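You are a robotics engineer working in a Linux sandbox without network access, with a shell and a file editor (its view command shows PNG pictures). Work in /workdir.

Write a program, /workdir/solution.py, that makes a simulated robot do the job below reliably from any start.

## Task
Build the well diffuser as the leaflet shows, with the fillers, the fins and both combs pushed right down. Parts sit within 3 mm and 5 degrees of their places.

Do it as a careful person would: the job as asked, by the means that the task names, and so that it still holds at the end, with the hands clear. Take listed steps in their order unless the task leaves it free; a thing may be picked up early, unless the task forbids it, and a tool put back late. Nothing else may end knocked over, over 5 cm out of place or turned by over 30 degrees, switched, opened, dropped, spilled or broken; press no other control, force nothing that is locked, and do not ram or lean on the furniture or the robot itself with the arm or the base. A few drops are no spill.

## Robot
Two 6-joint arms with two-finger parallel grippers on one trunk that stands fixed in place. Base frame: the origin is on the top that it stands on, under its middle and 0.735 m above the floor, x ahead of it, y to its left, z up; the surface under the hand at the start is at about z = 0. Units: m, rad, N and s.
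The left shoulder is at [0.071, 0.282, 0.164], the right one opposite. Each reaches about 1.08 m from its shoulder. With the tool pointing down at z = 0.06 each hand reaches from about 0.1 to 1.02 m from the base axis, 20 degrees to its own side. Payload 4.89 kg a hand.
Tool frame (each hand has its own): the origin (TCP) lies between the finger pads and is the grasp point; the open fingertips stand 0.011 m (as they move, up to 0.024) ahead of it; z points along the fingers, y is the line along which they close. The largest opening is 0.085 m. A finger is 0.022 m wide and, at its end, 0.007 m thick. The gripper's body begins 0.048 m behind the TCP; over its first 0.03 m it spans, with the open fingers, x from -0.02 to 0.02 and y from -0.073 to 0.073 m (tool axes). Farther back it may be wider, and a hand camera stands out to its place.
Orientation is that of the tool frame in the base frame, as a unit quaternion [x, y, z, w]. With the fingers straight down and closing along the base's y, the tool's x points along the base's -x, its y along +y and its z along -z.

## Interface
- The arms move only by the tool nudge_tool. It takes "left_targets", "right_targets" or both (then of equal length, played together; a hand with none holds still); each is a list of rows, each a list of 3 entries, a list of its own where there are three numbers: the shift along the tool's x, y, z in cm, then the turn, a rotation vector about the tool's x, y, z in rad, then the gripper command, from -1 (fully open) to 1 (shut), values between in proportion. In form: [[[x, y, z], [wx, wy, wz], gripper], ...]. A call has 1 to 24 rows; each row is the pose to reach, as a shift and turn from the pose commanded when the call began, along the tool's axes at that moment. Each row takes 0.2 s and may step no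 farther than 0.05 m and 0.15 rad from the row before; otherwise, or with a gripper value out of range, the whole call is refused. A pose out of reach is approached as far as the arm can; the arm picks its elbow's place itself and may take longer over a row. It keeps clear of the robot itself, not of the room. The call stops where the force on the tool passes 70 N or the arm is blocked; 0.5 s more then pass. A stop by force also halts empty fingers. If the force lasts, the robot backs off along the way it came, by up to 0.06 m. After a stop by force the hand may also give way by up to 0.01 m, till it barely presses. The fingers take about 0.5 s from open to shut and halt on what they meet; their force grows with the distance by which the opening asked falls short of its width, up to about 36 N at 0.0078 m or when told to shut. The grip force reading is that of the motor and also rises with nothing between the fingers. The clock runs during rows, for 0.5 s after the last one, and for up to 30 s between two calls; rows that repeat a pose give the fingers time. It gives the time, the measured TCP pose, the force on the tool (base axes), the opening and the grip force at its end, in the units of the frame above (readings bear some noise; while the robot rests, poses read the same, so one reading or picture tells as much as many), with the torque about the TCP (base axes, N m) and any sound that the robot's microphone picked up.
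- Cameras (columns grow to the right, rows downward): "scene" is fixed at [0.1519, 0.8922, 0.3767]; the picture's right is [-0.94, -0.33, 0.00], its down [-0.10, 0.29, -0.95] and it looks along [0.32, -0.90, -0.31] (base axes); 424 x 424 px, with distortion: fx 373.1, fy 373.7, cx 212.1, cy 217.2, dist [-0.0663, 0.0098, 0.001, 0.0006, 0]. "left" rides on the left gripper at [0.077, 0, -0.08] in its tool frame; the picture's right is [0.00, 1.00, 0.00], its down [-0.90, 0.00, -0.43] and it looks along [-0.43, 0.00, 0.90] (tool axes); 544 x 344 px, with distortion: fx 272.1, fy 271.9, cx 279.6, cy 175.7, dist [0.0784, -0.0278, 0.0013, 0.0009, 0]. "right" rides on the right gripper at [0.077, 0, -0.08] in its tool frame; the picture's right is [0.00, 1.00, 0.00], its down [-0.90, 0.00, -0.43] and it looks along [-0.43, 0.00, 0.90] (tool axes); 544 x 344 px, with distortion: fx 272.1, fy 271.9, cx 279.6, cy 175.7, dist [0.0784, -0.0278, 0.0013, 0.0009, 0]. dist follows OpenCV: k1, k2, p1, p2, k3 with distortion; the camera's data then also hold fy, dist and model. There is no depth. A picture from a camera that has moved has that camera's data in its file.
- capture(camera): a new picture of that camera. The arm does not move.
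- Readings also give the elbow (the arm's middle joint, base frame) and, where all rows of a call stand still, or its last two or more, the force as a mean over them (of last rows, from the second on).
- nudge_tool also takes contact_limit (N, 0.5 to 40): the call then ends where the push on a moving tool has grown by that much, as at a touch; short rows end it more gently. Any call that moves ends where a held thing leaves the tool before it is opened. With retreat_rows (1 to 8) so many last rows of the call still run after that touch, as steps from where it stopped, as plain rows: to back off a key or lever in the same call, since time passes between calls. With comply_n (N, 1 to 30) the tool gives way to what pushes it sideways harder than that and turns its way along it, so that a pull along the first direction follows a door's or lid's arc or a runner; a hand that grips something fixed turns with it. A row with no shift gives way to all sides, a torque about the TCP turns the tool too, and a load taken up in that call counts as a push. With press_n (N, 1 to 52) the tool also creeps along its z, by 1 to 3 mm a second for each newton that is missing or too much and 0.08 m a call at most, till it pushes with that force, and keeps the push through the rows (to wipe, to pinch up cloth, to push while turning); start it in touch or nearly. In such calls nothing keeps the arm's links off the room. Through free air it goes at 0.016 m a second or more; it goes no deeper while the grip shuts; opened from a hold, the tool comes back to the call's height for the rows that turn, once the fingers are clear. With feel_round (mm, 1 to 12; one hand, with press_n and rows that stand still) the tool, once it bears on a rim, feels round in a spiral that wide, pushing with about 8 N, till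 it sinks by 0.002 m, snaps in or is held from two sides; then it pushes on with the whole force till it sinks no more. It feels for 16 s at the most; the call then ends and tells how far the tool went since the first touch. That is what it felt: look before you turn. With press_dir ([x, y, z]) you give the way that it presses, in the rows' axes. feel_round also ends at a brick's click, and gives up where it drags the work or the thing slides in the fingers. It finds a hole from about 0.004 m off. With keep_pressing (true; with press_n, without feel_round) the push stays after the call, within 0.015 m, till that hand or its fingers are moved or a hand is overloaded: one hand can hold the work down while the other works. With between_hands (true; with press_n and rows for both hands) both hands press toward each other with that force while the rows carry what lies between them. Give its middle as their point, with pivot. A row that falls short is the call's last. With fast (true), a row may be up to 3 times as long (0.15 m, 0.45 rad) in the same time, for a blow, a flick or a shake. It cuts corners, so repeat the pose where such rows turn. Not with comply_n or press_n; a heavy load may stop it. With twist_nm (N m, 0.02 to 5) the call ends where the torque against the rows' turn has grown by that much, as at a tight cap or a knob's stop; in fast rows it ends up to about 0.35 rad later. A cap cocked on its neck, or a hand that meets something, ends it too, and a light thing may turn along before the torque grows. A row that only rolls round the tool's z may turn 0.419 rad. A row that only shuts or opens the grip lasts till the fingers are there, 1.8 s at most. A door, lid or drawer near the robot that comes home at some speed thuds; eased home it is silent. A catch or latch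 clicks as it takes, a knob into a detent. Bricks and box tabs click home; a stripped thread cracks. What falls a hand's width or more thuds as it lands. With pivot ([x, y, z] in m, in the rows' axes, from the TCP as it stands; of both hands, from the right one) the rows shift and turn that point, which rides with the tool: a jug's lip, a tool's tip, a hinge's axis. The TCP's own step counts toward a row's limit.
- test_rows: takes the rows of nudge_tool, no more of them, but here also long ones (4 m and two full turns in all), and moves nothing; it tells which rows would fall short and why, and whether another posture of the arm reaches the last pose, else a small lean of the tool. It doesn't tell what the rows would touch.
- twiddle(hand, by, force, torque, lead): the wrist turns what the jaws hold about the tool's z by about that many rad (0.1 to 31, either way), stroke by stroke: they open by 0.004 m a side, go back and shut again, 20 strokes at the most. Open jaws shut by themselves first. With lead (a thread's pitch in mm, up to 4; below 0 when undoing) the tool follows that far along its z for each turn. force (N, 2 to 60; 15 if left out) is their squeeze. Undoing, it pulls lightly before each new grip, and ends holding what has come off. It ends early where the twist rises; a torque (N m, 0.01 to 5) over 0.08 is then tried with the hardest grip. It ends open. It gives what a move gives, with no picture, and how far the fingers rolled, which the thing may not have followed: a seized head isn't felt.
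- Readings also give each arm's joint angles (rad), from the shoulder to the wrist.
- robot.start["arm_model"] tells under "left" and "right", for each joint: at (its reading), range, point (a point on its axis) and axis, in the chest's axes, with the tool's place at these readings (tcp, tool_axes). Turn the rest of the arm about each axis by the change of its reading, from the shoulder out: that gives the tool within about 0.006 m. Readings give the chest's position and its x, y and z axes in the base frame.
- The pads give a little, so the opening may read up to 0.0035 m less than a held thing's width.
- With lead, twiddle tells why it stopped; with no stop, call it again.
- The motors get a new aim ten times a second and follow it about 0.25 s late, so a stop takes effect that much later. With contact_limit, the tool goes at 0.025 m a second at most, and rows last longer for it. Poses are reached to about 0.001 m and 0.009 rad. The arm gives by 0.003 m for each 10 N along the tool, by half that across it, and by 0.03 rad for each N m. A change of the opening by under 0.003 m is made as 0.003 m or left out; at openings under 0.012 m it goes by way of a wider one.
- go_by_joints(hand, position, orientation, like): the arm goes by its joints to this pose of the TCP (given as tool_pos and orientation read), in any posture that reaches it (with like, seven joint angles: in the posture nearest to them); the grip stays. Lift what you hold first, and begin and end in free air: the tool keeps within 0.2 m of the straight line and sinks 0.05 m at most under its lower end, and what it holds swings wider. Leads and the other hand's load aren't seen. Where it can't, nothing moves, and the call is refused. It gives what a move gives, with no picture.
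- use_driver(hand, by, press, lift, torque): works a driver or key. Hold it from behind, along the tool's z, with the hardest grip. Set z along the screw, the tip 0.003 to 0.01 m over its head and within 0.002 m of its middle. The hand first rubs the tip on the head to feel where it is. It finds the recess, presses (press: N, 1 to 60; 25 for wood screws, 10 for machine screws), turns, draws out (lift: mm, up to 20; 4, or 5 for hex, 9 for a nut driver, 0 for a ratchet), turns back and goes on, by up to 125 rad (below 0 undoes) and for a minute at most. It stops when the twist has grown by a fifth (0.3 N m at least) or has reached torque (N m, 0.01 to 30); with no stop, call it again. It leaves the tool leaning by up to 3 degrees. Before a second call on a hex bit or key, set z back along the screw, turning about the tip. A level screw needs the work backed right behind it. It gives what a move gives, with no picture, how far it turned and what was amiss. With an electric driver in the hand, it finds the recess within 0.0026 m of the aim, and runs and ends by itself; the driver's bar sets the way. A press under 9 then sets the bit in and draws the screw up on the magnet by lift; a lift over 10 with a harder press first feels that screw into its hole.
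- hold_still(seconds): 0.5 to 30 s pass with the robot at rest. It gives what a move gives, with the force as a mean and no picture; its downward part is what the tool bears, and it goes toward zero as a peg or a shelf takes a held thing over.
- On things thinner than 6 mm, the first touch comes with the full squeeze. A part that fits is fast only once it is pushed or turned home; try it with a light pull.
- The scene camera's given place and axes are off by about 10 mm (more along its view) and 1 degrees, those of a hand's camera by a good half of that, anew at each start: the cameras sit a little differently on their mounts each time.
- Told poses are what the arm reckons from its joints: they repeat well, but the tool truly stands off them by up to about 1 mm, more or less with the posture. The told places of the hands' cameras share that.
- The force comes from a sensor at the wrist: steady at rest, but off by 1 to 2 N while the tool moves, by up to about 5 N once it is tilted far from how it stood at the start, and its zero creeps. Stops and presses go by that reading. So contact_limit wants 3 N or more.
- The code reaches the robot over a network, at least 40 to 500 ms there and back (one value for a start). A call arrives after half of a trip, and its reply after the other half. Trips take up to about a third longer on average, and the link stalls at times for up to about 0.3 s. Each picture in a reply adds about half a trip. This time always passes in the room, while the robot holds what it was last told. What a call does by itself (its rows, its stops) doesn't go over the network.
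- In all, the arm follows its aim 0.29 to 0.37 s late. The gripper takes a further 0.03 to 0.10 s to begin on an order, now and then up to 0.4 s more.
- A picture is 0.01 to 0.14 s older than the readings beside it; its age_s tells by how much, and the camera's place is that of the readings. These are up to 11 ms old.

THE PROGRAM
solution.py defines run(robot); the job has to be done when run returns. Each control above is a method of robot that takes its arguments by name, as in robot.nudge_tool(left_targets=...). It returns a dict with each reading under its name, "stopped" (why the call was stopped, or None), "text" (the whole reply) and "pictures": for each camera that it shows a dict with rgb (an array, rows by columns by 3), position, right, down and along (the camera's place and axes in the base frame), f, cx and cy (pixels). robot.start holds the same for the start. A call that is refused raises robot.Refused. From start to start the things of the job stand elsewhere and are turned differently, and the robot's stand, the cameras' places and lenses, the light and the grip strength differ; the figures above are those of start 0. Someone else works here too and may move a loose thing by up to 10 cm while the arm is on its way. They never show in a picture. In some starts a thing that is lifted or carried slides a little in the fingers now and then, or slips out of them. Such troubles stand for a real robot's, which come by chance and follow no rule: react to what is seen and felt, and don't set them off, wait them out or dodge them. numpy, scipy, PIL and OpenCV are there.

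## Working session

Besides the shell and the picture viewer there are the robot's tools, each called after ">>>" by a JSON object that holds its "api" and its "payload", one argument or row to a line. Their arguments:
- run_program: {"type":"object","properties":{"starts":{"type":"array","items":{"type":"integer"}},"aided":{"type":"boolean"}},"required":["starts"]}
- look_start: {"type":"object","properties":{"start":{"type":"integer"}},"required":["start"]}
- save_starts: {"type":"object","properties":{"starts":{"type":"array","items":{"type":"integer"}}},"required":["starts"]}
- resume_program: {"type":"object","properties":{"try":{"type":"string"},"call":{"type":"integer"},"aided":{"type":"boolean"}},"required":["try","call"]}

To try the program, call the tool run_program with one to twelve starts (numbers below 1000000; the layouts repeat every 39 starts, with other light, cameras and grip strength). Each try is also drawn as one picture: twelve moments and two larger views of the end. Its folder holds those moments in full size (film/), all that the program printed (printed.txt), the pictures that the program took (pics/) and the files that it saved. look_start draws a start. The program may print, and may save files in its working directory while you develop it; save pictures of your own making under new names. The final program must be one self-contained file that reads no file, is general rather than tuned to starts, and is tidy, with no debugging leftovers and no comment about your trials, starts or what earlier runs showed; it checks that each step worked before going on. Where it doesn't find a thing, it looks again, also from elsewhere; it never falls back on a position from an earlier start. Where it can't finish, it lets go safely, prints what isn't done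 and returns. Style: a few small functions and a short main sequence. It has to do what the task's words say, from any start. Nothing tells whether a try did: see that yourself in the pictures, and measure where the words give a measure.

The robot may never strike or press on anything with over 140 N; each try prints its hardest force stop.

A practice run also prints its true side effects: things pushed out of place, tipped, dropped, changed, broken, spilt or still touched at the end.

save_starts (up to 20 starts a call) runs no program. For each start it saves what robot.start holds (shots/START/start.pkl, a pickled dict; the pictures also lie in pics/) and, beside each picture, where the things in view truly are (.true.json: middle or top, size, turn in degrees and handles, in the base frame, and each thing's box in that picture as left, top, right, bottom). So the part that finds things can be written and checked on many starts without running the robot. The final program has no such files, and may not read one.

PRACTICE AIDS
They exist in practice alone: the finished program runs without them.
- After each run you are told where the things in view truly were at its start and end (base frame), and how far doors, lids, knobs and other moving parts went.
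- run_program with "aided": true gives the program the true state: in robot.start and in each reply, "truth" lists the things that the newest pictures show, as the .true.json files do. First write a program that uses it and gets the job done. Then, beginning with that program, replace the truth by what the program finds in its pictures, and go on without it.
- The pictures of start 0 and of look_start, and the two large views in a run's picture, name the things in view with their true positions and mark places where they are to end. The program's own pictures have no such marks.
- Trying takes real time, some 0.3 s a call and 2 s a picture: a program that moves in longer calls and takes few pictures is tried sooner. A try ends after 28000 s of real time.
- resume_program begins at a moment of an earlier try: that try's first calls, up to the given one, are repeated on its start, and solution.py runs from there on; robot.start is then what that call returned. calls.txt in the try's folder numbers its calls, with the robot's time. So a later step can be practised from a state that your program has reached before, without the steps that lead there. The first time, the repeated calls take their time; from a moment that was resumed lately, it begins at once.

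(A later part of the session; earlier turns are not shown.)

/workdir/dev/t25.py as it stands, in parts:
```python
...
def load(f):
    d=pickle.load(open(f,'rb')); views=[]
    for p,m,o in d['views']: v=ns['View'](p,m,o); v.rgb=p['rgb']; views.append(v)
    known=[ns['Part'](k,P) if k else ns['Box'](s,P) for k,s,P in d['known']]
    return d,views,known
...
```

>>> {"api": "run_program", "payload": {
  "starts": [192,193,194,195,196,197,198,199,317,318,319,320]
}}

```text
start 192: the program ran to its end; ended at 1269 s after 746 calls; force stops 0; side effects: none; picture: runs/078_start192/film.png
truly, at the start (base frame, m): grooved backboard middle [0.343, 0.027, 0.016], turned -75.0 degrees; low well filler middle [0.158, -0.207, 0.012], turned -71.0 degrees; middling well filler middle [0.403, -0.165, 0.018], turned -90.0 degrees; high well filler middle [0.4, -0.222, 0.024], turned -86.0 degrees; plywood fin middle [0.346, 0.461, 0.045], turned -12.0 degrees; plywood fin middle [0.339, 0.434, 0.045], turned -12.0 degrees; plywood fin middle [0.333, 0.407, 0.045], turned -12.0 degrees; plywood fin middle [0.327, 0.379, 0.045], turned -12.0 degrees; plywood fin middle [0.321, 0.352, 0.045], turned -12.0 degrees; plywood fin middle [0.315, 0.325, 0.045], turned -12.0 degrees; plywood fin middle [0.309, 0.297, 0.045], turned -12.0 degrees; plywood fin middle [0.303, 0.27, 0.045], turned -12.0 degrees; walnut comb middle [0.341, -0.386, 0.04], turned -33.0 degrees; walnut comb middle [0.321, -0.416, 0.04], turned -33.0 degrees; leaflet middle [0.599, 0.014, 0.133], turned -97.0 degrees; four-inch tile block middle [0.486, 0.667, 0.051], turned -91.0 degrees
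truly, at the end (base frame, m): grooved backboard middle [0.339, 0.026, 0.016], turned -75.0 degrees; low well filler middle [0.365, -0.073, 0.03], turned 105.0 degrees; low well filler middle [0.313, 0.124, 0.03], turned -75.0 degrees; middling well filler middle [0.33, 0.058, 0.036], turned -75.0 degrees; middling well filler middle [0.347, -0.008, 0.036], turned -75.0 degrees; high well filler middle [0.339, 0.025, 0.042], turned 105.0 degrees; plywood fin middle [0.309, 0.14, 0.045], turned 15.0 degrees; plywood fin middle [0.318, 0.107, 0.045], turned 15.0 degrees; plywood fin middle [0.326, 0.074, 0.045], turned 15.0 degrees; plywood fin middle [0.335, 0.042, 0.045], turned 15.0 degrees; plywood fin middle [0.343, 0.009, 0.045], turned 15.0 degrees; plywood fin middle [0.352, -0.024, 0.045], turned 15.0 degrees; plywood fin middle [0.361, -0.057, 0.045], turned 15.0 degrees; plywood fin middle [0.369, -0.09, 0.045], turned 15.0 degrees; walnut comb middle [0.391, 0.039, 0.05], turned 105.0 degrees; walnut comb middle [0.287, 0.011, 0.05], turned 105.0 degrees

start 193: the program ran to its end; ended at 964 s after 663 calls; force stops 0; side effects: none; picture: runs/078_start193/film.png
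truly, at the start (base frame, m): grooved backboard middle [0.221, 0.021, 0.016], turned 170.0 degrees; low well filler middle [0.237, -0.126, 0.012], turned -78.0 degrees; low well filler middle [0.249, -0.21, 0.012], turned -71.0 degrees; middling well filler middle [0.066, -0.244, 0.018], turned -63.0 degrees; middling well filler middle [0.475, -0.22, 0.018], turned -81.0 degrees; high well filler middle [0.314, -0.297, 0.024], turned -96.0 degrees; plywood fin middle [0.289, 0.425, 0.045], turned 3.0 degrees; plywood fin middle [0.291, 0.397, 0.045], turned 3.0 degrees; plywood fin middle [0.293, 0.369, 0.045], turned 3.0 degrees; plywood fin middle [0.294, 0.341, 0.045], turned 3.0 degrees; plywood fin middle [0.296, 0.313, 0.045], turned 3.0 degrees; plywood fin middle [0.298, 0.285, 0.045], turned 3.0 degrees; plywood fin middle [0.299, 0.257, 0.045], turned 3.0 degrees; plywood fin middle [0.301, 0.229, 0.045], turned 3.0 degrees; walnut comb middle [0.34, -0.362, 0.04], turned 1.0 degrees; walnut comb middle [0.341, -0.398, 0.04], turned 1.0 degrees
truly, at the end (base frame, m): grooved backboard middle [0.221, 0.021, 0.016], turned 170.0 degrees; low well filler middle [0.321, 0.003, 0.03], turned -10.0 degrees; low well filler middle [0.12, 0.038, 0.03], turned -10.0 degrees; middling well filler middle [0.254, 0.015, 0.036], turned -10.0 degrees; middling well filler middle [0.187, 0.026, 0.036], turned -10.0 degrees; high well filler middle [0.22, 0.021, 0.042], turned -10.0 degrees; plywood fin middle [0.103, 0.041, 0.045], turned -100.0 degrees; plywood fin middle [0.137, 0.035, 0.045], turned -100.0 degrees; plywood fin middle [0.17, 0.03, 0.045], turned -100.0 degrees; plywood fin middle [0.204, 0.024, 0.045], turned -100.0 degrees; plywood fin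 middle [0.237, 0.018, 0.045], turned -100.0 degrees; plywood fin middle [0.271, 0.012, 0.045], turned -100.0 degrees; plywood fin middle [0.304, 0.006, 0.045], turned -100.0 degrees; plywood fin middle [0.338, 0.0, 0.045], turned -100.0 degrees; walnut comb middle [0.23, 0.074, 0.05], turned 170.0 degrees; walnut comb middle [0.211, -0.033, 0.05], turned -10.0 degrees

start 194: the program ran to its end; ended at 1033 s after 659 calls; force stops 0; side effects: none; picture: runs/078_start194/film.png
truly, at the start (base frame, m): grooved backboard middle [0.279, 0.101, 0.016], turned -93.0 degrees; low well filler middle [0.289, -0.084, 0.012], turned -90.0 degrees; low well filler middle [0.169, -0.095, 0.012], turned -102.0 degrees; middling well filler middle [0.283, -0.22, 0.018], turned -95.0 degrees; middling well filler middle [0.432, -0.097, 0.018], turned -80.0 degrees; high well filler middle [0.43, -0.179, 0.024], turned -84.0 degrees; plywood fin middle [0.453, 0.509, 0.045], turned -34.0 degrees; plywood fin middle [0.437, 0.486, 0.045], turned -34.0 degrees; plywood fin middle [0.421, 0.463, 0.045], turned -34.0 degrees; plywood fin middle [0.406, 0.439, 0.045], turned -34.0 degrees; plywood fin middle [0.39, 0.416, 0.045], turned -34.0 degrees; plywood fin middle [0.375, 0.393, 0.045], turned -34.0 degrees; plywood fin middle [0.359, 0.37, 0.045], turned -34.0 degrees; plywood fin middle [0.344, 0.346, 0.045], turned -34.0 degrees; walnut comb middle [0.305, -0.287, 0.04], turned -10.0 degrees; walnut comb middle [0.299, -0.322, 0.04], turned -10.0 degrees
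truly, at the end (base frame, m): grooved backboard middle [0.275, 0.101, 0.016], turned -93.0 degrees; low well filler middle [0.27, -0.001, 0.03], turned -93.0 degrees; low well filler middle [0.28, 0.203, 0.03], turned -93.0 degrees; middling well filler middle [0.276, 0.135, 0.036], turned -92.0 degrees; middling well filler middle [0.273, 0.067, 0.036], turned -92.0 degrees; high well filler middle [0.274, 0.101, 0.042], turned -92.0 degrees; plywood fin middle [0.28, 0.22, 0.045], turned -3.0 degrees; plywood fin middle [0.278, 0.186, 0.045], turned -3.0 degrees; plywood fin middle [0.277, 0.152, 0.045], turned -2.0 degrees; plywood fin middle [0.276, 0.118, 0.045], turned -2.0 degrees; plywood fin middle [0.274, 0.084, 0.045], turned -3.0 degrees; plywood fin middle [0.273, 0.05, 0.045], turned -3.0 degrees; plywood fin middle [0.271, 0.016, 0.045], turned -2.0 degrees; plywood fin middle [0.27, -0.018, 0.045], turned -3.0 degrees; walnut comb middle [0.328, 0.099, 0.05], turned -92.0 degrees; walnut comb middle [0.221, 0.104, 0.05], turned 87.0 degrees

start 195: the program ran to its end; ended at 926 s after 712 calls; force stops 0; side effects: none; picture: runs/078_start195/film.png
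truly, at the start (base frame, m): grooved backboard middle [0.314, -0.067, 0.016], turned -178.0 degrees; low well filler middle [0.164, -0.188, 0.012], turned -96.0 degrees; low well filler middle [0.228, -0.257, 0.012], turned -88.0 degrees; middling well filler middle [0.218, -0.32, 0.018], turned -100.0 degrees; middling well filler middle [0.405, -0.218, 0.018], turned -109.0 degrees; high well filler middle [0.393, -0.31, 0.024], turned -109.0 degrees; plywood fin middle [0.34, 0.425, 0.045], turned 13.0 degrees; plywood fin middle [0.347, 0.397, 0.045], turned 13.0 degrees; plywood fin middle [0.353, 0.37, 0.045], turned 13.0 degrees; plywood fin middle [0.359, 0.343, 0.045], turned 13.0 degrees; plywood fin middle [0.366, 0.316, 0.045], turned 13.0 degrees; plywood fin middle [0.372, 0.288, 0.045], turned 13.0 degrees; plywood fin middle [0.379, 0.261, 0.045], turned 13.0 degrees; plywood fin middle [0.385, 0.234, 0.045], turned 13.0 degrees; walnut comb middle [0.378, -0.399, 0.04], turned 10.0 degrees; walnut comb middle [0.384, -0.435, 0.04], turned 10.0 degrees
truly, at the end (base frame, m): grooved backboard middle [0.315, -0.061, 0.016], turned -178.0 degrees; low well filler middle [0.213, -0.065, 0.03], turned 2.0 degrees; low well filler middle [0.417, -0.058, 0.03], turned 2.0 degrees; middling well filler middle [0.349, -0.06, 0.036], turned 2.0 degrees; middling well filler middle [0.281, -0.063, 0.036], turned 2.0 degrees; high well filler middle [0.315, -0.062, 0.042], turned 2.0 degrees; plywood fin middle [0.434, -0.056, 0.045], turned -88.0 degrees; plywood fin middle [0.4, -0.058, 0.045], turned -88.0 degrees; plywood fin middle [0.366, -0.059, 0.045], turned -88.0 degrees; plywood fin middle [0.332, -0.06, 0.045], turned -88.0 degrees; plywood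 fin middle [0.298, -0.062, 0.045], turned -88.0 degrees; plywood fin middle [0.264, -0.063, 0.045], turned -88.0 degrees; plywood fin middle [0.23, -0.064, 0.045], turned -88.0 degrees; plywood fin middle [0.196, -0.065, 0.045], turned -88.0 degrees; walnut comb middle [0.317, -0.115, 0.05], turned 2.0 degrees; walnut comb middle [0.313, -0.007, 0.05], turned 2.0 degrees

start 196: the program ran to its end; ended at 864 s after 657 calls; force stops 0; side effects: none; picture: runs/078_start196/film.png
truly, at the start (base frame, m): grooved backboard middle [0.351, 0.08, 0.016], turned -79.0 degrees; low well filler middle [0.158, 0.006, 0.012], turned -37.0 degrees; low well filler middle [0.104, -0.106, 0.012], turned -120.0 degrees; middling well filler middle [0.188, -0.215, 0.018], turned -91.0 degrees; middling well filler middle [0.409, -0.137, 0.018], turned 81.0 degrees; high well filler middle [0.462, -0.214, 0.024], turned -74.0 degrees; plywood fin middle [0.331, 0.491, 0.045], turned -25.0 degrees; plywood fin middle [0.319, 0.466, 0.045], turned -25.0 degrees; plywood fin middle [0.308, 0.44, 0.045], turned -25.0 degrees; plywood fin middle [0.296, 0.415, 0.045], turned -25.0 degrees; plywood fin middle [0.284, 0.389, 0.045], turned -25.0 degrees; plywood fin middle [0.272, 0.364, 0.045], turned -25.0 degrees; plywood fin middle [0.26, 0.339, 0.045], turned -25.0 degrees; plywood fin middle [0.249, 0.313, 0.045], turned -25.0 degrees; walnut comb middle [0.387, -0.31, 0.04], turned -10.0 degrees; walnut comb middle [0.381, -0.346, 0.04], turned -10.0 degrees
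truly, at the end (base frame, m): grooved backboard middle [0.347, 0.08, 0.016], turned -79.0 degrees; low well filler middle [0.367, -0.02, 0.03], turned 101.0 degrees; low well filler middle [0.327, 0.18, 0.03], turned -79.0 degrees; middling well filler middle [0.34, 0.113, 0.036], turned -79.0 degrees; middling well filler middle [0.353, 0.047, 0.036], turned 101.0 degrees; high well filler middle [0.346, 0.08, 0.042], turned -79.0 degrees; plywood fin middle [0.323, 0.196, 0.045], turned 11.0 degrees; plywood fin middle [0.33, 0.163, 0.045], turned 11.0 degrees; plywood fin middle [0.336, 0.13, 0.045], turned 11.0 degrees; plywood fin middle [0.343, 0.096, 0.045], turned 11.0 degrees; plywood fin middle [0.35, 0.063, 0.045], turned 11.0 degrees; plywood fin middle [0.357, 0.03, 0.045], turned 11.0 degrees; plywood fin middle [0.363, -0.004, 0.045], turned 11.0 degrees; plywood fin middle [0.37, -0.037, 0.045], turned -169.0 degrees; walnut comb middle [0.399, 0.09, 0.05], turned 101.0 degrees; walnut comb middle [0.293, 0.069, 0.05], turned 101.0 degrees

start 197: the program ran to its end; ended at 1380 s after 854 calls; force stops 0; side effects: none; picture: runs/078_start197/film.png
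truly, at the start (base frame, m): grooved backboard middle [0.25, 0.112, 0.016], turned -179.0 degrees; low well filler middle [0.132, -0.062, 0.012], turned 156.0 degrees; low well filler middle [0.106, -0.174, 0.012], turned -119.0 degrees; middling well filler middle [0.082, -0.272, 0.018], turned -69.0 degrees; middling well filler middle [0.253, -0.093, 0.018], turned 10.0 degrees; high well filler middle [0.357, -0.216, 0.024], turned -92.0 degrees; plywood fin middle [0.261, 0.452, 0.045], turned -24.0 degrees; plywood fin middle [0.25, 0.427, 0.045], turned -24.0 degrees; plywood fin middle [0.239, 0.401, 0.045], turned -24.0 degrees; plywood fin middle [0.227, 0.375, 0.045], turned -24.0 degrees; plywood fin middle [0.216, 0.35, 0.045], turned -24.0 degrees; plywood fin middle [0.205, 0.324, 0.045], turned -24.0 degrees; plywood fin middle [0.193, 0.298, 0.045], turned -24.0 degrees; plywood fin middle [0.182, 0.273, 0.045], turned -24.0 degrees; walnut comb middle [0.343, -0.32, 0.04], turned -3.0 degrees; walnut comb middle [0.341, -0.356, 0.04], turned -3.0 degrees
truly, at the end (base frame, m): grooved backboard middle [0.249, 0.116, 0.016], turned -180.0 degrees; low well filler middle [0.147, 0.115, 0.03], turned 180.0 degrees; low well filler middle [0.351, 0.115, 0.03], turned 0.0 degrees; middling well filler middle [0.283, 0.115, 0.036], turned 0.0 degrees; middling well filler middle [0.215, 0.115, 0.036], turned 0.0 degrees; high well filler middle [0.249, 0.115, 0.042], turned 0.0 degrees; plywood fin middle [0.368, 0.116, 0.045], turned 90.0 degrees; plywood fin middle [0.334, 0.116, 0.045], turned 90.0 degrees; plywood fin middle [0.3, 0.116, 0.045], turned 90.0 degrees; plywood fin middle [0.266, 0.116, 0.045], turned 90.0 degrees; plywood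 fin middle [0.232, 0.116, 0.045], turned 90.0 degrees; plywood fin middle [0.198, 0.116, 0.045], turned 90.0 degrees; plywood fin middle [0.164, 0.116, 0.045], turned 90.0 degrees; plywood fin middle [0.13, 0.116, 0.045], turned 90.0 degrees; walnut comb middle [0.249, 0.062, 0.05], turned 0.0 degrees; walnut comb middle [0.249, 0.17, 0.05], turned -180.0 degrees

start 198: the program ran to its end; ended at 1260 s after 765 calls; force stops 0; side effects: none; picture: runs/078_start198/film.png
truly, at the start (base frame, m): grooved backboard middle [0.188, 0.1, 0.016], turned -94.0 degrees; low well filler middle [0.202, -0.091, 0.012], turned -90.0 degrees; low well filler middle [0.175, -0.158, 0.012], turned -89.0 degrees; middling well filler middle [0.176, -0.212, 0.018], turned -95.0 degrees; middling well filler middle [0.344, -0.061, 0.018], turned 67.0 degrees; high well filler middle [0.395, -0.215, 0.024], turned 76.0 degrees; plywood fin middle [0.252, 0.533, 0.045], turned 11.0 degrees; plywood fin middle [0.258, 0.505, 0.045], turned 11.0 degrees; plywood fin middle [0.263, 0.478, 0.045], turned 11.0 degrees; plywood fin middle [0.268, 0.45, 0.045], turned 11.0 degrees; plywood fin middle [0.274, 0.423, 0.045], turned 11.0 degrees; plywood fin middle [0.279, 0.395, 0.045], turned 11.0 degrees; plywood fin middle [0.284, 0.368, 0.045], turned 11.0 degrees; plywood fin middle [0.29, 0.34, 0.045], turned 11.0 degrees; walnut comb middle [0.353, -0.328, 0.04], turned -30.0 degrees; walnut comb middle [0.335, -0.359, 0.04], turned -30.0 degrees
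truly, at the end (base frame, m): grooved backboard middle [0.184, 0.101, 0.016], turned -94.0 degrees; low well filler middle [0.177, 0.0, 0.03], turned -94.0 degrees; low well filler middle [0.192, 0.203, 0.03], turned -94.0 degrees; middling well filler middle [0.187, 0.136, 0.036], turned -94.0 degrees; middling well filler middle [0.182, 0.068, 0.036], turned 86.0 degrees; high well filler middle [0.184, 0.102, 0.042], turned 86.0 degrees; plywood fin middle [0.193, 0.22, 0.045], turned -4.0 degrees; plywood fin middle [0.19, 0.186, 0.045], turned 176.0 degrees; plywood fin middle [0.188, 0.152, 0.045], turned 176.0 degrees; plywood fin middle [0.185, 0.118, 0.045], turned 176.0 degrees; plywood fin middle [0.183, 0.085, 0.045], turned 176.0 degrees; plywood fin middle [0.181, 0.051, 0.045], turned 176.0 degrees; plywood fin middle [0.178, 0.017, 0.045], turned 176.0 degrees; plywood fin middle [0.176, -0.017, 0.045], turned -4.0 degrees; walnut comb middle [0.238, 0.098, 0.05], turned 86.0 degrees; walnut comb middle [0.13, 0.106, 0.05], turned 86.0 degrees

start 199: the program ran to its end; ended at 1376 s after 806 calls; force stops 0; side effects: none; picture: runs/078_start199/film.png
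truly, at the start (base frame, m): grooved backboard middle [0.214, 0.017, 0.016], turned -168.0 degrees; low well filler middle [0.099, -0.13, 0.012], turned -85.0 degrees; middling well filler middle [0.012, -0.281, 0.018], turned 101.0 degrees; middling well filler middle [0.347, -0.199, 0.018], turned 72.0 degrees; high well filler middle [0.316, -0.318, 0.024], turned -97.0 degrees; plywood fin middle [0.332, 0.414, 0.045], turned -4.0 degrees; plywood fin middle [0.33, 0.386, 0.045], turned -4.0 degrees; plywood fin middle [0.328, 0.358, 0.045], turned -4.0 degrees; plywood fin middle [0.326, 0.33, 0.045], turned -4.0 degrees; plywood fin middle [0.324, 0.303, 0.045], turned -4.0 degrees; plywood fin middle [0.322, 0.275, 0.045], turned -4.0 degrees; plywood fin middle [0.32, 0.247, 0.045], turned -4.0 degrees; plywood fin middle [0.318, 0.219, 0.045], turned -4.0 degrees; walnut comb middle [0.364, -0.398, 0.04], turned -13.0 degrees; walnut comb middle [0.356, -0.434, 0.04], turned -13.0 degrees; leaflet middle [0.55, -0.078, 0.133], turned -98.0 degrees
truly, at the end (base frame, m): grooved backboard middle [0.214, 0.022, 0.016], turned -168.0 degrees; low well filler middle [0.114, 0.0, 0.03], turned 12.0 degrees; low well filler middle [0.314, 0.043, 0.03], turned -168.0 degrees; middling well filler middle [0.247, 0.028, 0.036], turned -168.0 degrees; middling well filler middle [0.18, 0.014, 0.036], turned -168.0 degrees; high well filler middle [0.214, 0.021, 0.042], turned 12.0 degrees; plywood fin middle [0.33, 0.046, 0.045], turned -78.0 degrees; plywood fin middle [0.297, 0.039, 0.045], turned -78.0 degrees; plywood fin middle [0.264, 0.032, 0.045], turned -78.0 degrees; plywood fin middle [0.23, 0.025, 0.045], turned -78.0 degrees; plywood fin middle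 [0.197, 0.018, 0.045], turned -78.0 degrees; plywood fin middle [0.164, 0.011, 0.045], turned -78.0 degrees; plywood fin middle [0.131, 0.004, 0.045], turned -78.0 degrees; plywood fin middle [0.097, -0.003, 0.045], turned -78.0 degrees; walnut comb middle [0.225, -0.031, 0.05], turned 12.0 degrees; walnut comb middle [0.203, 0.074, 0.05], turned 12.0 degrees

start 317: the program ran to its end; ended at 1059 s after 748 calls; force stops 0; side effects: none; picture: runs/078_start317/film.png
truly, at the start (base frame, m): grooved backboard middle [0.249, 0.091, 0.016], turned 27.0 degrees; low well filler middle [0.296, -0.091, 0.012], turned -90.0 degrees; low well filler middle [0.292, -0.161, 0.012], turned -101.0 degrees; middling well filler middle [0.154, -0.185, 0.018], turned -64.0 degrees; middling well filler middle [0.382, -0.18, 0.018], turned -180.0 degrees; high well filler middle [0.482, -0.199, 0.024], turned 178.0 degrees; plywood fin middle [0.482, 0.462, 0.045], turned -8.0 degrees; plywood fin middle [0.478, 0.434, 0.045], turned -8.0 degrees; plywood fin middle [0.474, 0.406, 0.045], turned -8.0 degrees; plywood fin middle [0.47, 0.379, 0.045], turned -8.0 degrees; plywood fin middle [0.466, 0.351, 0.045], turned -8.0 degrees; plywood fin middle [0.462, 0.323, 0.045], turned -8.0 degrees; plywood fin middle [0.458, 0.295, 0.045], turned -8.0 degrees; plywood fin middle [0.454, 0.268, 0.045], turned -8.0 degrees; walnut comb middle [0.318, -0.335, 0.04], turned -12.0 degrees; walnut comb middle [0.311, -0.37, 0.04], turned -12.0 degrees
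truly, at the end (base frame, m): grooved backboard middle [0.247, 0.095, 0.016], turned 27.0 degrees; low well filler middle [0.156, 0.048, 0.03], turned 27.0 degrees; low well filler middle [0.338, 0.141, 0.03], turned 27.0 degrees; middling well filler middle [0.216, 0.079, 0.036], turned 27.0 degrees; middling well filler middle [0.277, 0.11, 0.036], turned -153.0 degrees; high well filler middle [0.247, 0.095, 0.042], turned -153.0 degrees; plywood fin middle [0.353, 0.149, 0.045], turned -63.0 degrees; plywood fin middle [0.323, 0.133, 0.045], turned -63.0 degrees; plywood fin middle [0.292, 0.118, 0.045], turned -63.0 degrees; plywood fin middle [0.262, 0.103, 0.045], turned -63.0 degrees; plywood fin middle [0.232, 0.087, 0.045], turned -63.0 degrees; plywood fin middle [0.201, 0.072, 0.045], turned -63.0 degrees; plywood fin middle [0.171, 0.056, 0.045], turned -63.0 degrees; plywood fin middle [0.141, 0.041, 0.045], turned -63.0 degrees; walnut comb middle [0.271, 0.046, 0.05], turned 27.0 degrees; walnut comb middle [0.222, 0.143, 0.05], turned -153.0 degrees

start 318: the program ran to its end; ended at 1558 s after 842 calls; force stops 0; side effects: none; picture: runs/078_start318/film.png
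truly, at the start (base frame, m): grooved backboard middle [0.311, 0.119, 0.016], turned -162.0 degrees; low well filler middle [0.352, -0.052, 0.012], turned -88.0 degrees; low well filler middle [0.312, -0.153, 0.012], turned -123.0 degrees; middling well filler middle [0.165, -0.131, 0.018], turned -114.0 degrees; middling well filler middle [0.432, -0.134, 0.018], turned -121.0 degrees; high well filler middle [0.57, -0.135, 0.024], turned -109.0 degrees; plywood fin middle [0.28, 0.496, 0.045], turned 25.0 degrees; plywood fin middle [0.292, 0.471, 0.045], turned 25.0 degrees; plywood fin middle [0.304, 0.445, 0.045], turned 25.0 degrees; plywood fin middle [0.315, 0.42, 0.045], turned 25.0 degrees; plywood fin middle [0.327, 0.394, 0.045], turned 25.0 degrees; plywood fin middle [0.339, 0.369, 0.045], turned 25.0 degrees; plywood fin middle [0.35, 0.343, 0.045], turned 25.0 degrees; plywood fin middle [0.362, 0.318, 0.045], turned 25.0 degrees; walnut comb middle [0.347, -0.315, 0.04], turned -23.0 degrees; walnut comb middle [0.333, -0.348, 0.04], turned -23.0 degrees
truly, at the end (base frame, m): grooved backboard middle [0.308, 0.123, 0.016], turned -163.0 degrees; low well filler middle [0.21, 0.092, 0.03], turned -163.0 degrees; low well filler middle [0.405, 0.152, 0.03], turned -163.0 degrees; middling well filler middle [0.34, 0.132, 0.036], turned 17.0 degrees; middling well filler middle [0.275, 0.112, 0.036], turned 17.0 degrees; high well filler middle [0.308, 0.122, 0.042], turned 17.0 degrees; plywood fin middle [0.421, 0.157, 0.045], turned -73.0 degrees; plywood fin middle [0.389, 0.147, 0.045], turned -73.0 degrees; plywood fin middle [0.356, 0.137, 0.045], turned -73.0 degrees; plywood fin middle [0.324, 0.127, 0.045], turned -73.0 degrees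; plywood fin middle [0.291, 0.117, 0.045], turned -73.0 degrees; plywood fin middle [0.259, 0.107, 0.045], turned -73.0 degrees; plywood fin middle [0.226, 0.097, 0.045], turned -73.0 degrees; plywood fin middle [0.194, 0.087, 0.045], turned -73.0 degrees; walnut comb middle [0.324, 0.071, 0.05], turned 17.0 degrees; walnut comb middle [0.292, 0.174, 0.05], turned 17.0 degrees

start 319: the program ran to its end; ended at 1101 s after 728 calls; force stops 0; side effects: none; picture: runs/078_start319/film.png
truly, at the start (base frame, m): grooved backboard middle [0.291, -0.005, 0.016], turned 94.0 degrees; low well filler middle [0.134, -0.13, 0.012], turned -73.0 degrees; low well filler middle [0.226, -0.256, 0.012], turned -105.0 degrees; middling well filler middle [0.257, -0.333, 0.018], turned 91.0 degrees; middling well filler middle [0.475, -0.303, 0.018], turned 176.0 degrees; plywood fin middle [0.3, 0.429, 0.045], turned -6.0 degrees; plywood fin middle [0.297, 0.402, 0.045], turned -6.0 degrees; plywood fin middle [0.295, 0.374, 0.045], turned -6.0 degrees; plywood fin middle [0.292, 0.346, 0.045], turned -6.0 degrees; plywood fin middle [0.289, 0.318, 0.045], turned -6.0 degrees; plywood fin middle [0.286, 0.29, 0.045], turned -6.0 degrees; plywood fin middle [0.284, 0.262, 0.045], turned -6.0 degrees; plywood fin middle [0.281, 0.234, 0.045], turned -6.0 degrees; walnut comb middle [0.368, -0.424, 0.04], turned -21.0 degrees; walnut comb middle [0.355, -0.458, 0.04], turned -21.0 degrees; leaflet middle [0.595, -0.003, 0.133], turned -90.0 degrees
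truly, at the end (base frame, m): grooved backboard middle [0.289, -0.005, 0.016], turned 94.0 degrees; low well filler middle [0.296, -0.107, 0.03], turned -86.0 degrees; low well filler middle [0.283, 0.097, 0.03], turned -86.0 degrees; middling well filler middle [0.292, -0.039, 0.036], turned 94.0 degrees; middling well filler middle [0.287, 0.029, 0.036], turned 94.0 degrees; high well filler middle [0.289, -0.006, 0.042], turned -86.0 degrees; plywood fin middle [0.282, 0.113, 0.045], turned 4.0 degrees; plywood fin middle [0.284, 0.079, 0.045], turned 4.0 degrees; plywood fin middle [0.286, 0.046, 0.045], turned 4.0 degrees; plywood fin middle [0.288, 0.012, 0.045], turned 4.0 degrees; plywood fin middle [0.29, -0.022, 0.045], turned 4.0 degrees; plywood fin middle [0.292, -0.056, 0.045], turned 4.0 degrees; plywood fin middle [0.294, -0.09, 0.045], turned 4.0 degrees; plywood fin middle [0.297, -0.124, 0.045], turned 4.0 degrees; walnut comb middle [0.343, -0.001, 0.05], turned 94.0 degrees; walnut comb middle [0.235, -0.009, 0.05], turned 94.0 degrees

start 320: the program ran to its end; ended at 971 s after 747 calls; force stops 0; side effects: none; picture: runs/078_start320/film.png
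truly, at the start (base frame, m): grooved backboard middle [0.296, 0.033, 0.016], turned 171.0 degrees; low well filler middle [0.265, -0.212, 0.012], turned -128.0 degrees; middling well filler middle [0.112, -0.287, 0.018], turned -102.0 degrees; middling well filler middle [0.406, -0.141, 0.018], turned 133.0 degrees; high well filler middle [0.402, -0.286, 0.024], turned -108.0 degrees; plywood fin middle [0.32, 0.413, 0.045], turned -14.0 degrees; plywood fin middle [0.314, 0.385, 0.045], turned -14.0 degrees; plywood fin middle [0.307, 0.358, 0.045], turned -14.0 degrees; plywood fin middle [0.3, 0.331, 0.045], turned -14.0 degrees; plywood fin middle [0.294, 0.304, 0.045], turned -14.0 degrees; plywood fin middle [0.287, 0.277, 0.045], turned -14.0 degrees; plywood fin middle [0.281, 0.249, 0.045], turned -14.0 degrees; plywood fin middle [0.274, 0.222, 0.045], turned -14.0 degrees; walnut comb middle [0.324, -0.378, 0.04], turned 3.0 degrees; walnut comb middle [0.325, -0.414, 0.04], turned 3.0 degrees; leaflet middle [0.594, 0.012, 0.133], turned -94.0 degrees
truly, at the end (base frame, m): grooved backboard middle [0.296, 0.031, 0.016], turned 171.0 degrees; low well filler middle [0.396, 0.015, 0.03], turned 171.0 degrees; low well filler middle [0.195, 0.047, 0.03], turned -9.0 degrees; middling well filler middle [0.262, 0.037, 0.036], turned 171.0 degrees; middling well filler middle [0.33, 0.026, 0.036], turned 171.0 degrees; high well filler middle [0.296, 0.032, 0.042], turned -9.0 degrees; plywood fin middle [0.179, 0.05, 0.045], turned -99.0 degrees; plywood fin middle [0.212, 0.045, 0.045], turned -99.0 degrees; plywood fin middle [0.246, 0.04, 0.045], turned -99.0 degrees; plywood fin middle [0.279, 0.034, 0.045], turned -99.0 degrees; plywood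 fin middle [0.313, 0.029, 0.045], turned -99.0 degrees; plywood fin middle [0.346, 0.024, 0.045], turned -99.0 degrees; plywood fin middle [0.38, 0.018, 0.045], turned -99.0 degrees; plywood fin middle [0.414, 0.013, 0.045], turned -99.0 degrees; walnut comb middle [0.304, 0.085, 0.05], turned 171.0 degrees; walnut comb middle [0.288, -0.022, 0.05], turned 171.0 degrees
```

View /workdir/runs/078_start318/film.png

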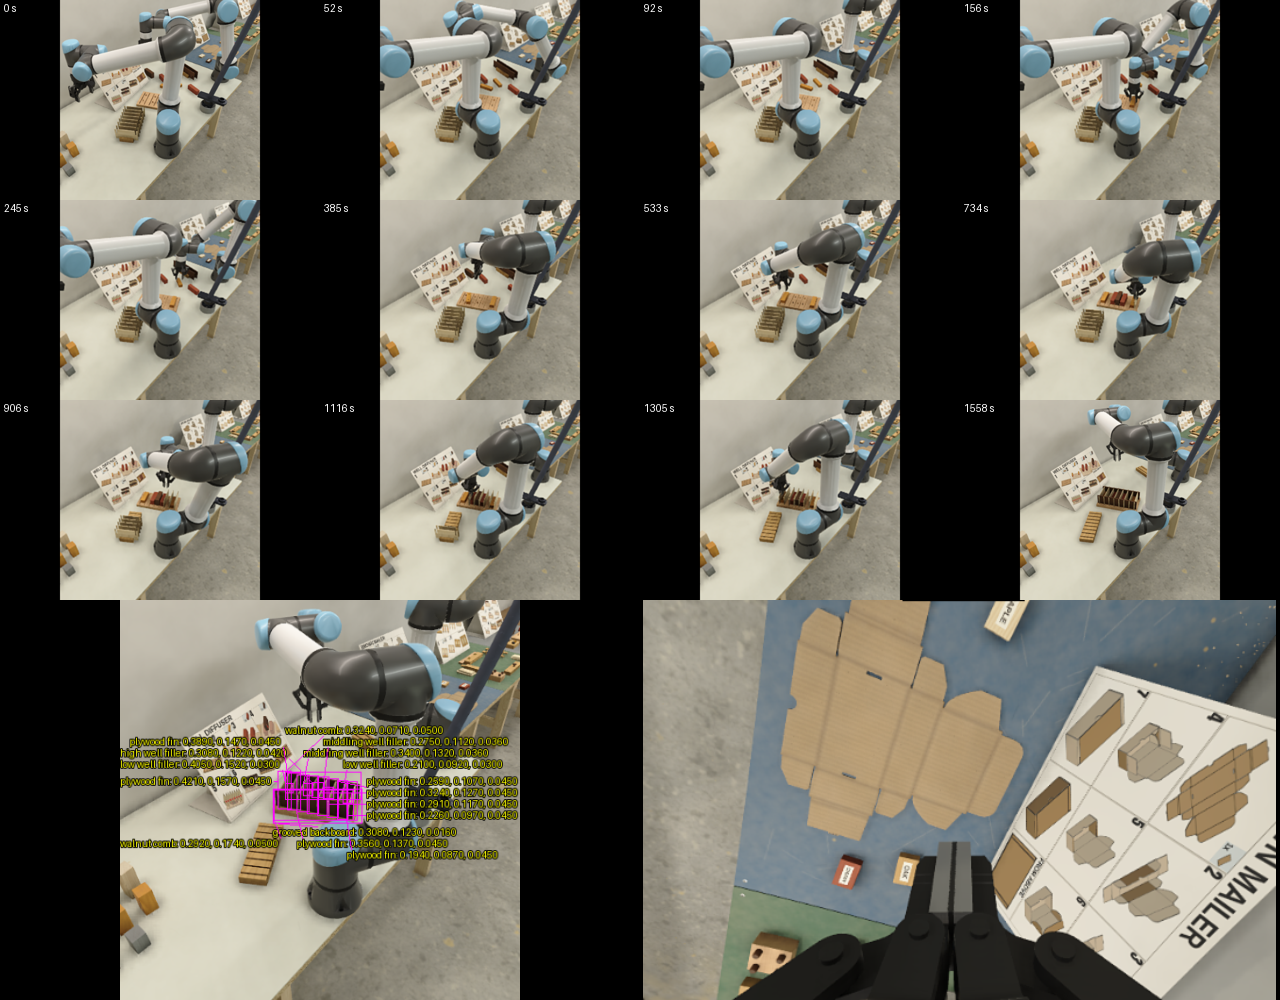

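```bash
cd /workdir; ls runs/078_start318; cat runs/078_*/printed.txt | head; head -5 runs/078_start318/calls.txt; grep -vh "nudge_tool$\|test_rows$\|capture$" runs/078_*/calls.txt | cut -d' ' -f4- | sort | uniq -c | sort -rn | head; for d in runs/078_* runs/077_*; do echo -n "$(basename $d):$(grep -c capture $d/calls.txt) "; done; echo; cmp solution.py runs/078_start318/solution.py && echo same; ls runs/078_start318/pics | head -4; python3 -c "
import json,glob
f=sorted(glob.glob('runs/078_start318/pics/*.json'))[20]; print(f,list(json.load(open(f))))"
```

```text
calls.txt
film
film.png
pics
printed.txt
solution.py
1 0.3 s test_rows
2 3.8 s nudge_tool
3 4.3 s test_rows
4 7.8 s nudge_tool
5 8.2 s capture
078_start192:95 078_start193:91 078_start194:91 078_start195:99 078_start196:91 078_start197:110 078_start198:101 078_start199:103 078_start317:107 078_start318:121 078_start319:106 078_start320:99 077_start180:91 077_start181:91 077_start182:95 077_start183:106 077_start184:94 077_start185:119 077_start186:107 077_start187:94 077_start188:102 077_start189:110 077_start190:116 077_start191:91 
same
000_left.json
000_left.png
000_right.json
000_right.png
runs/078_start318/pics/113_right.json ['position', 'right', 'down', 'along', 'f', 'cx', 'cy', 'fy', 'dist', 'model', 'age_s']
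```

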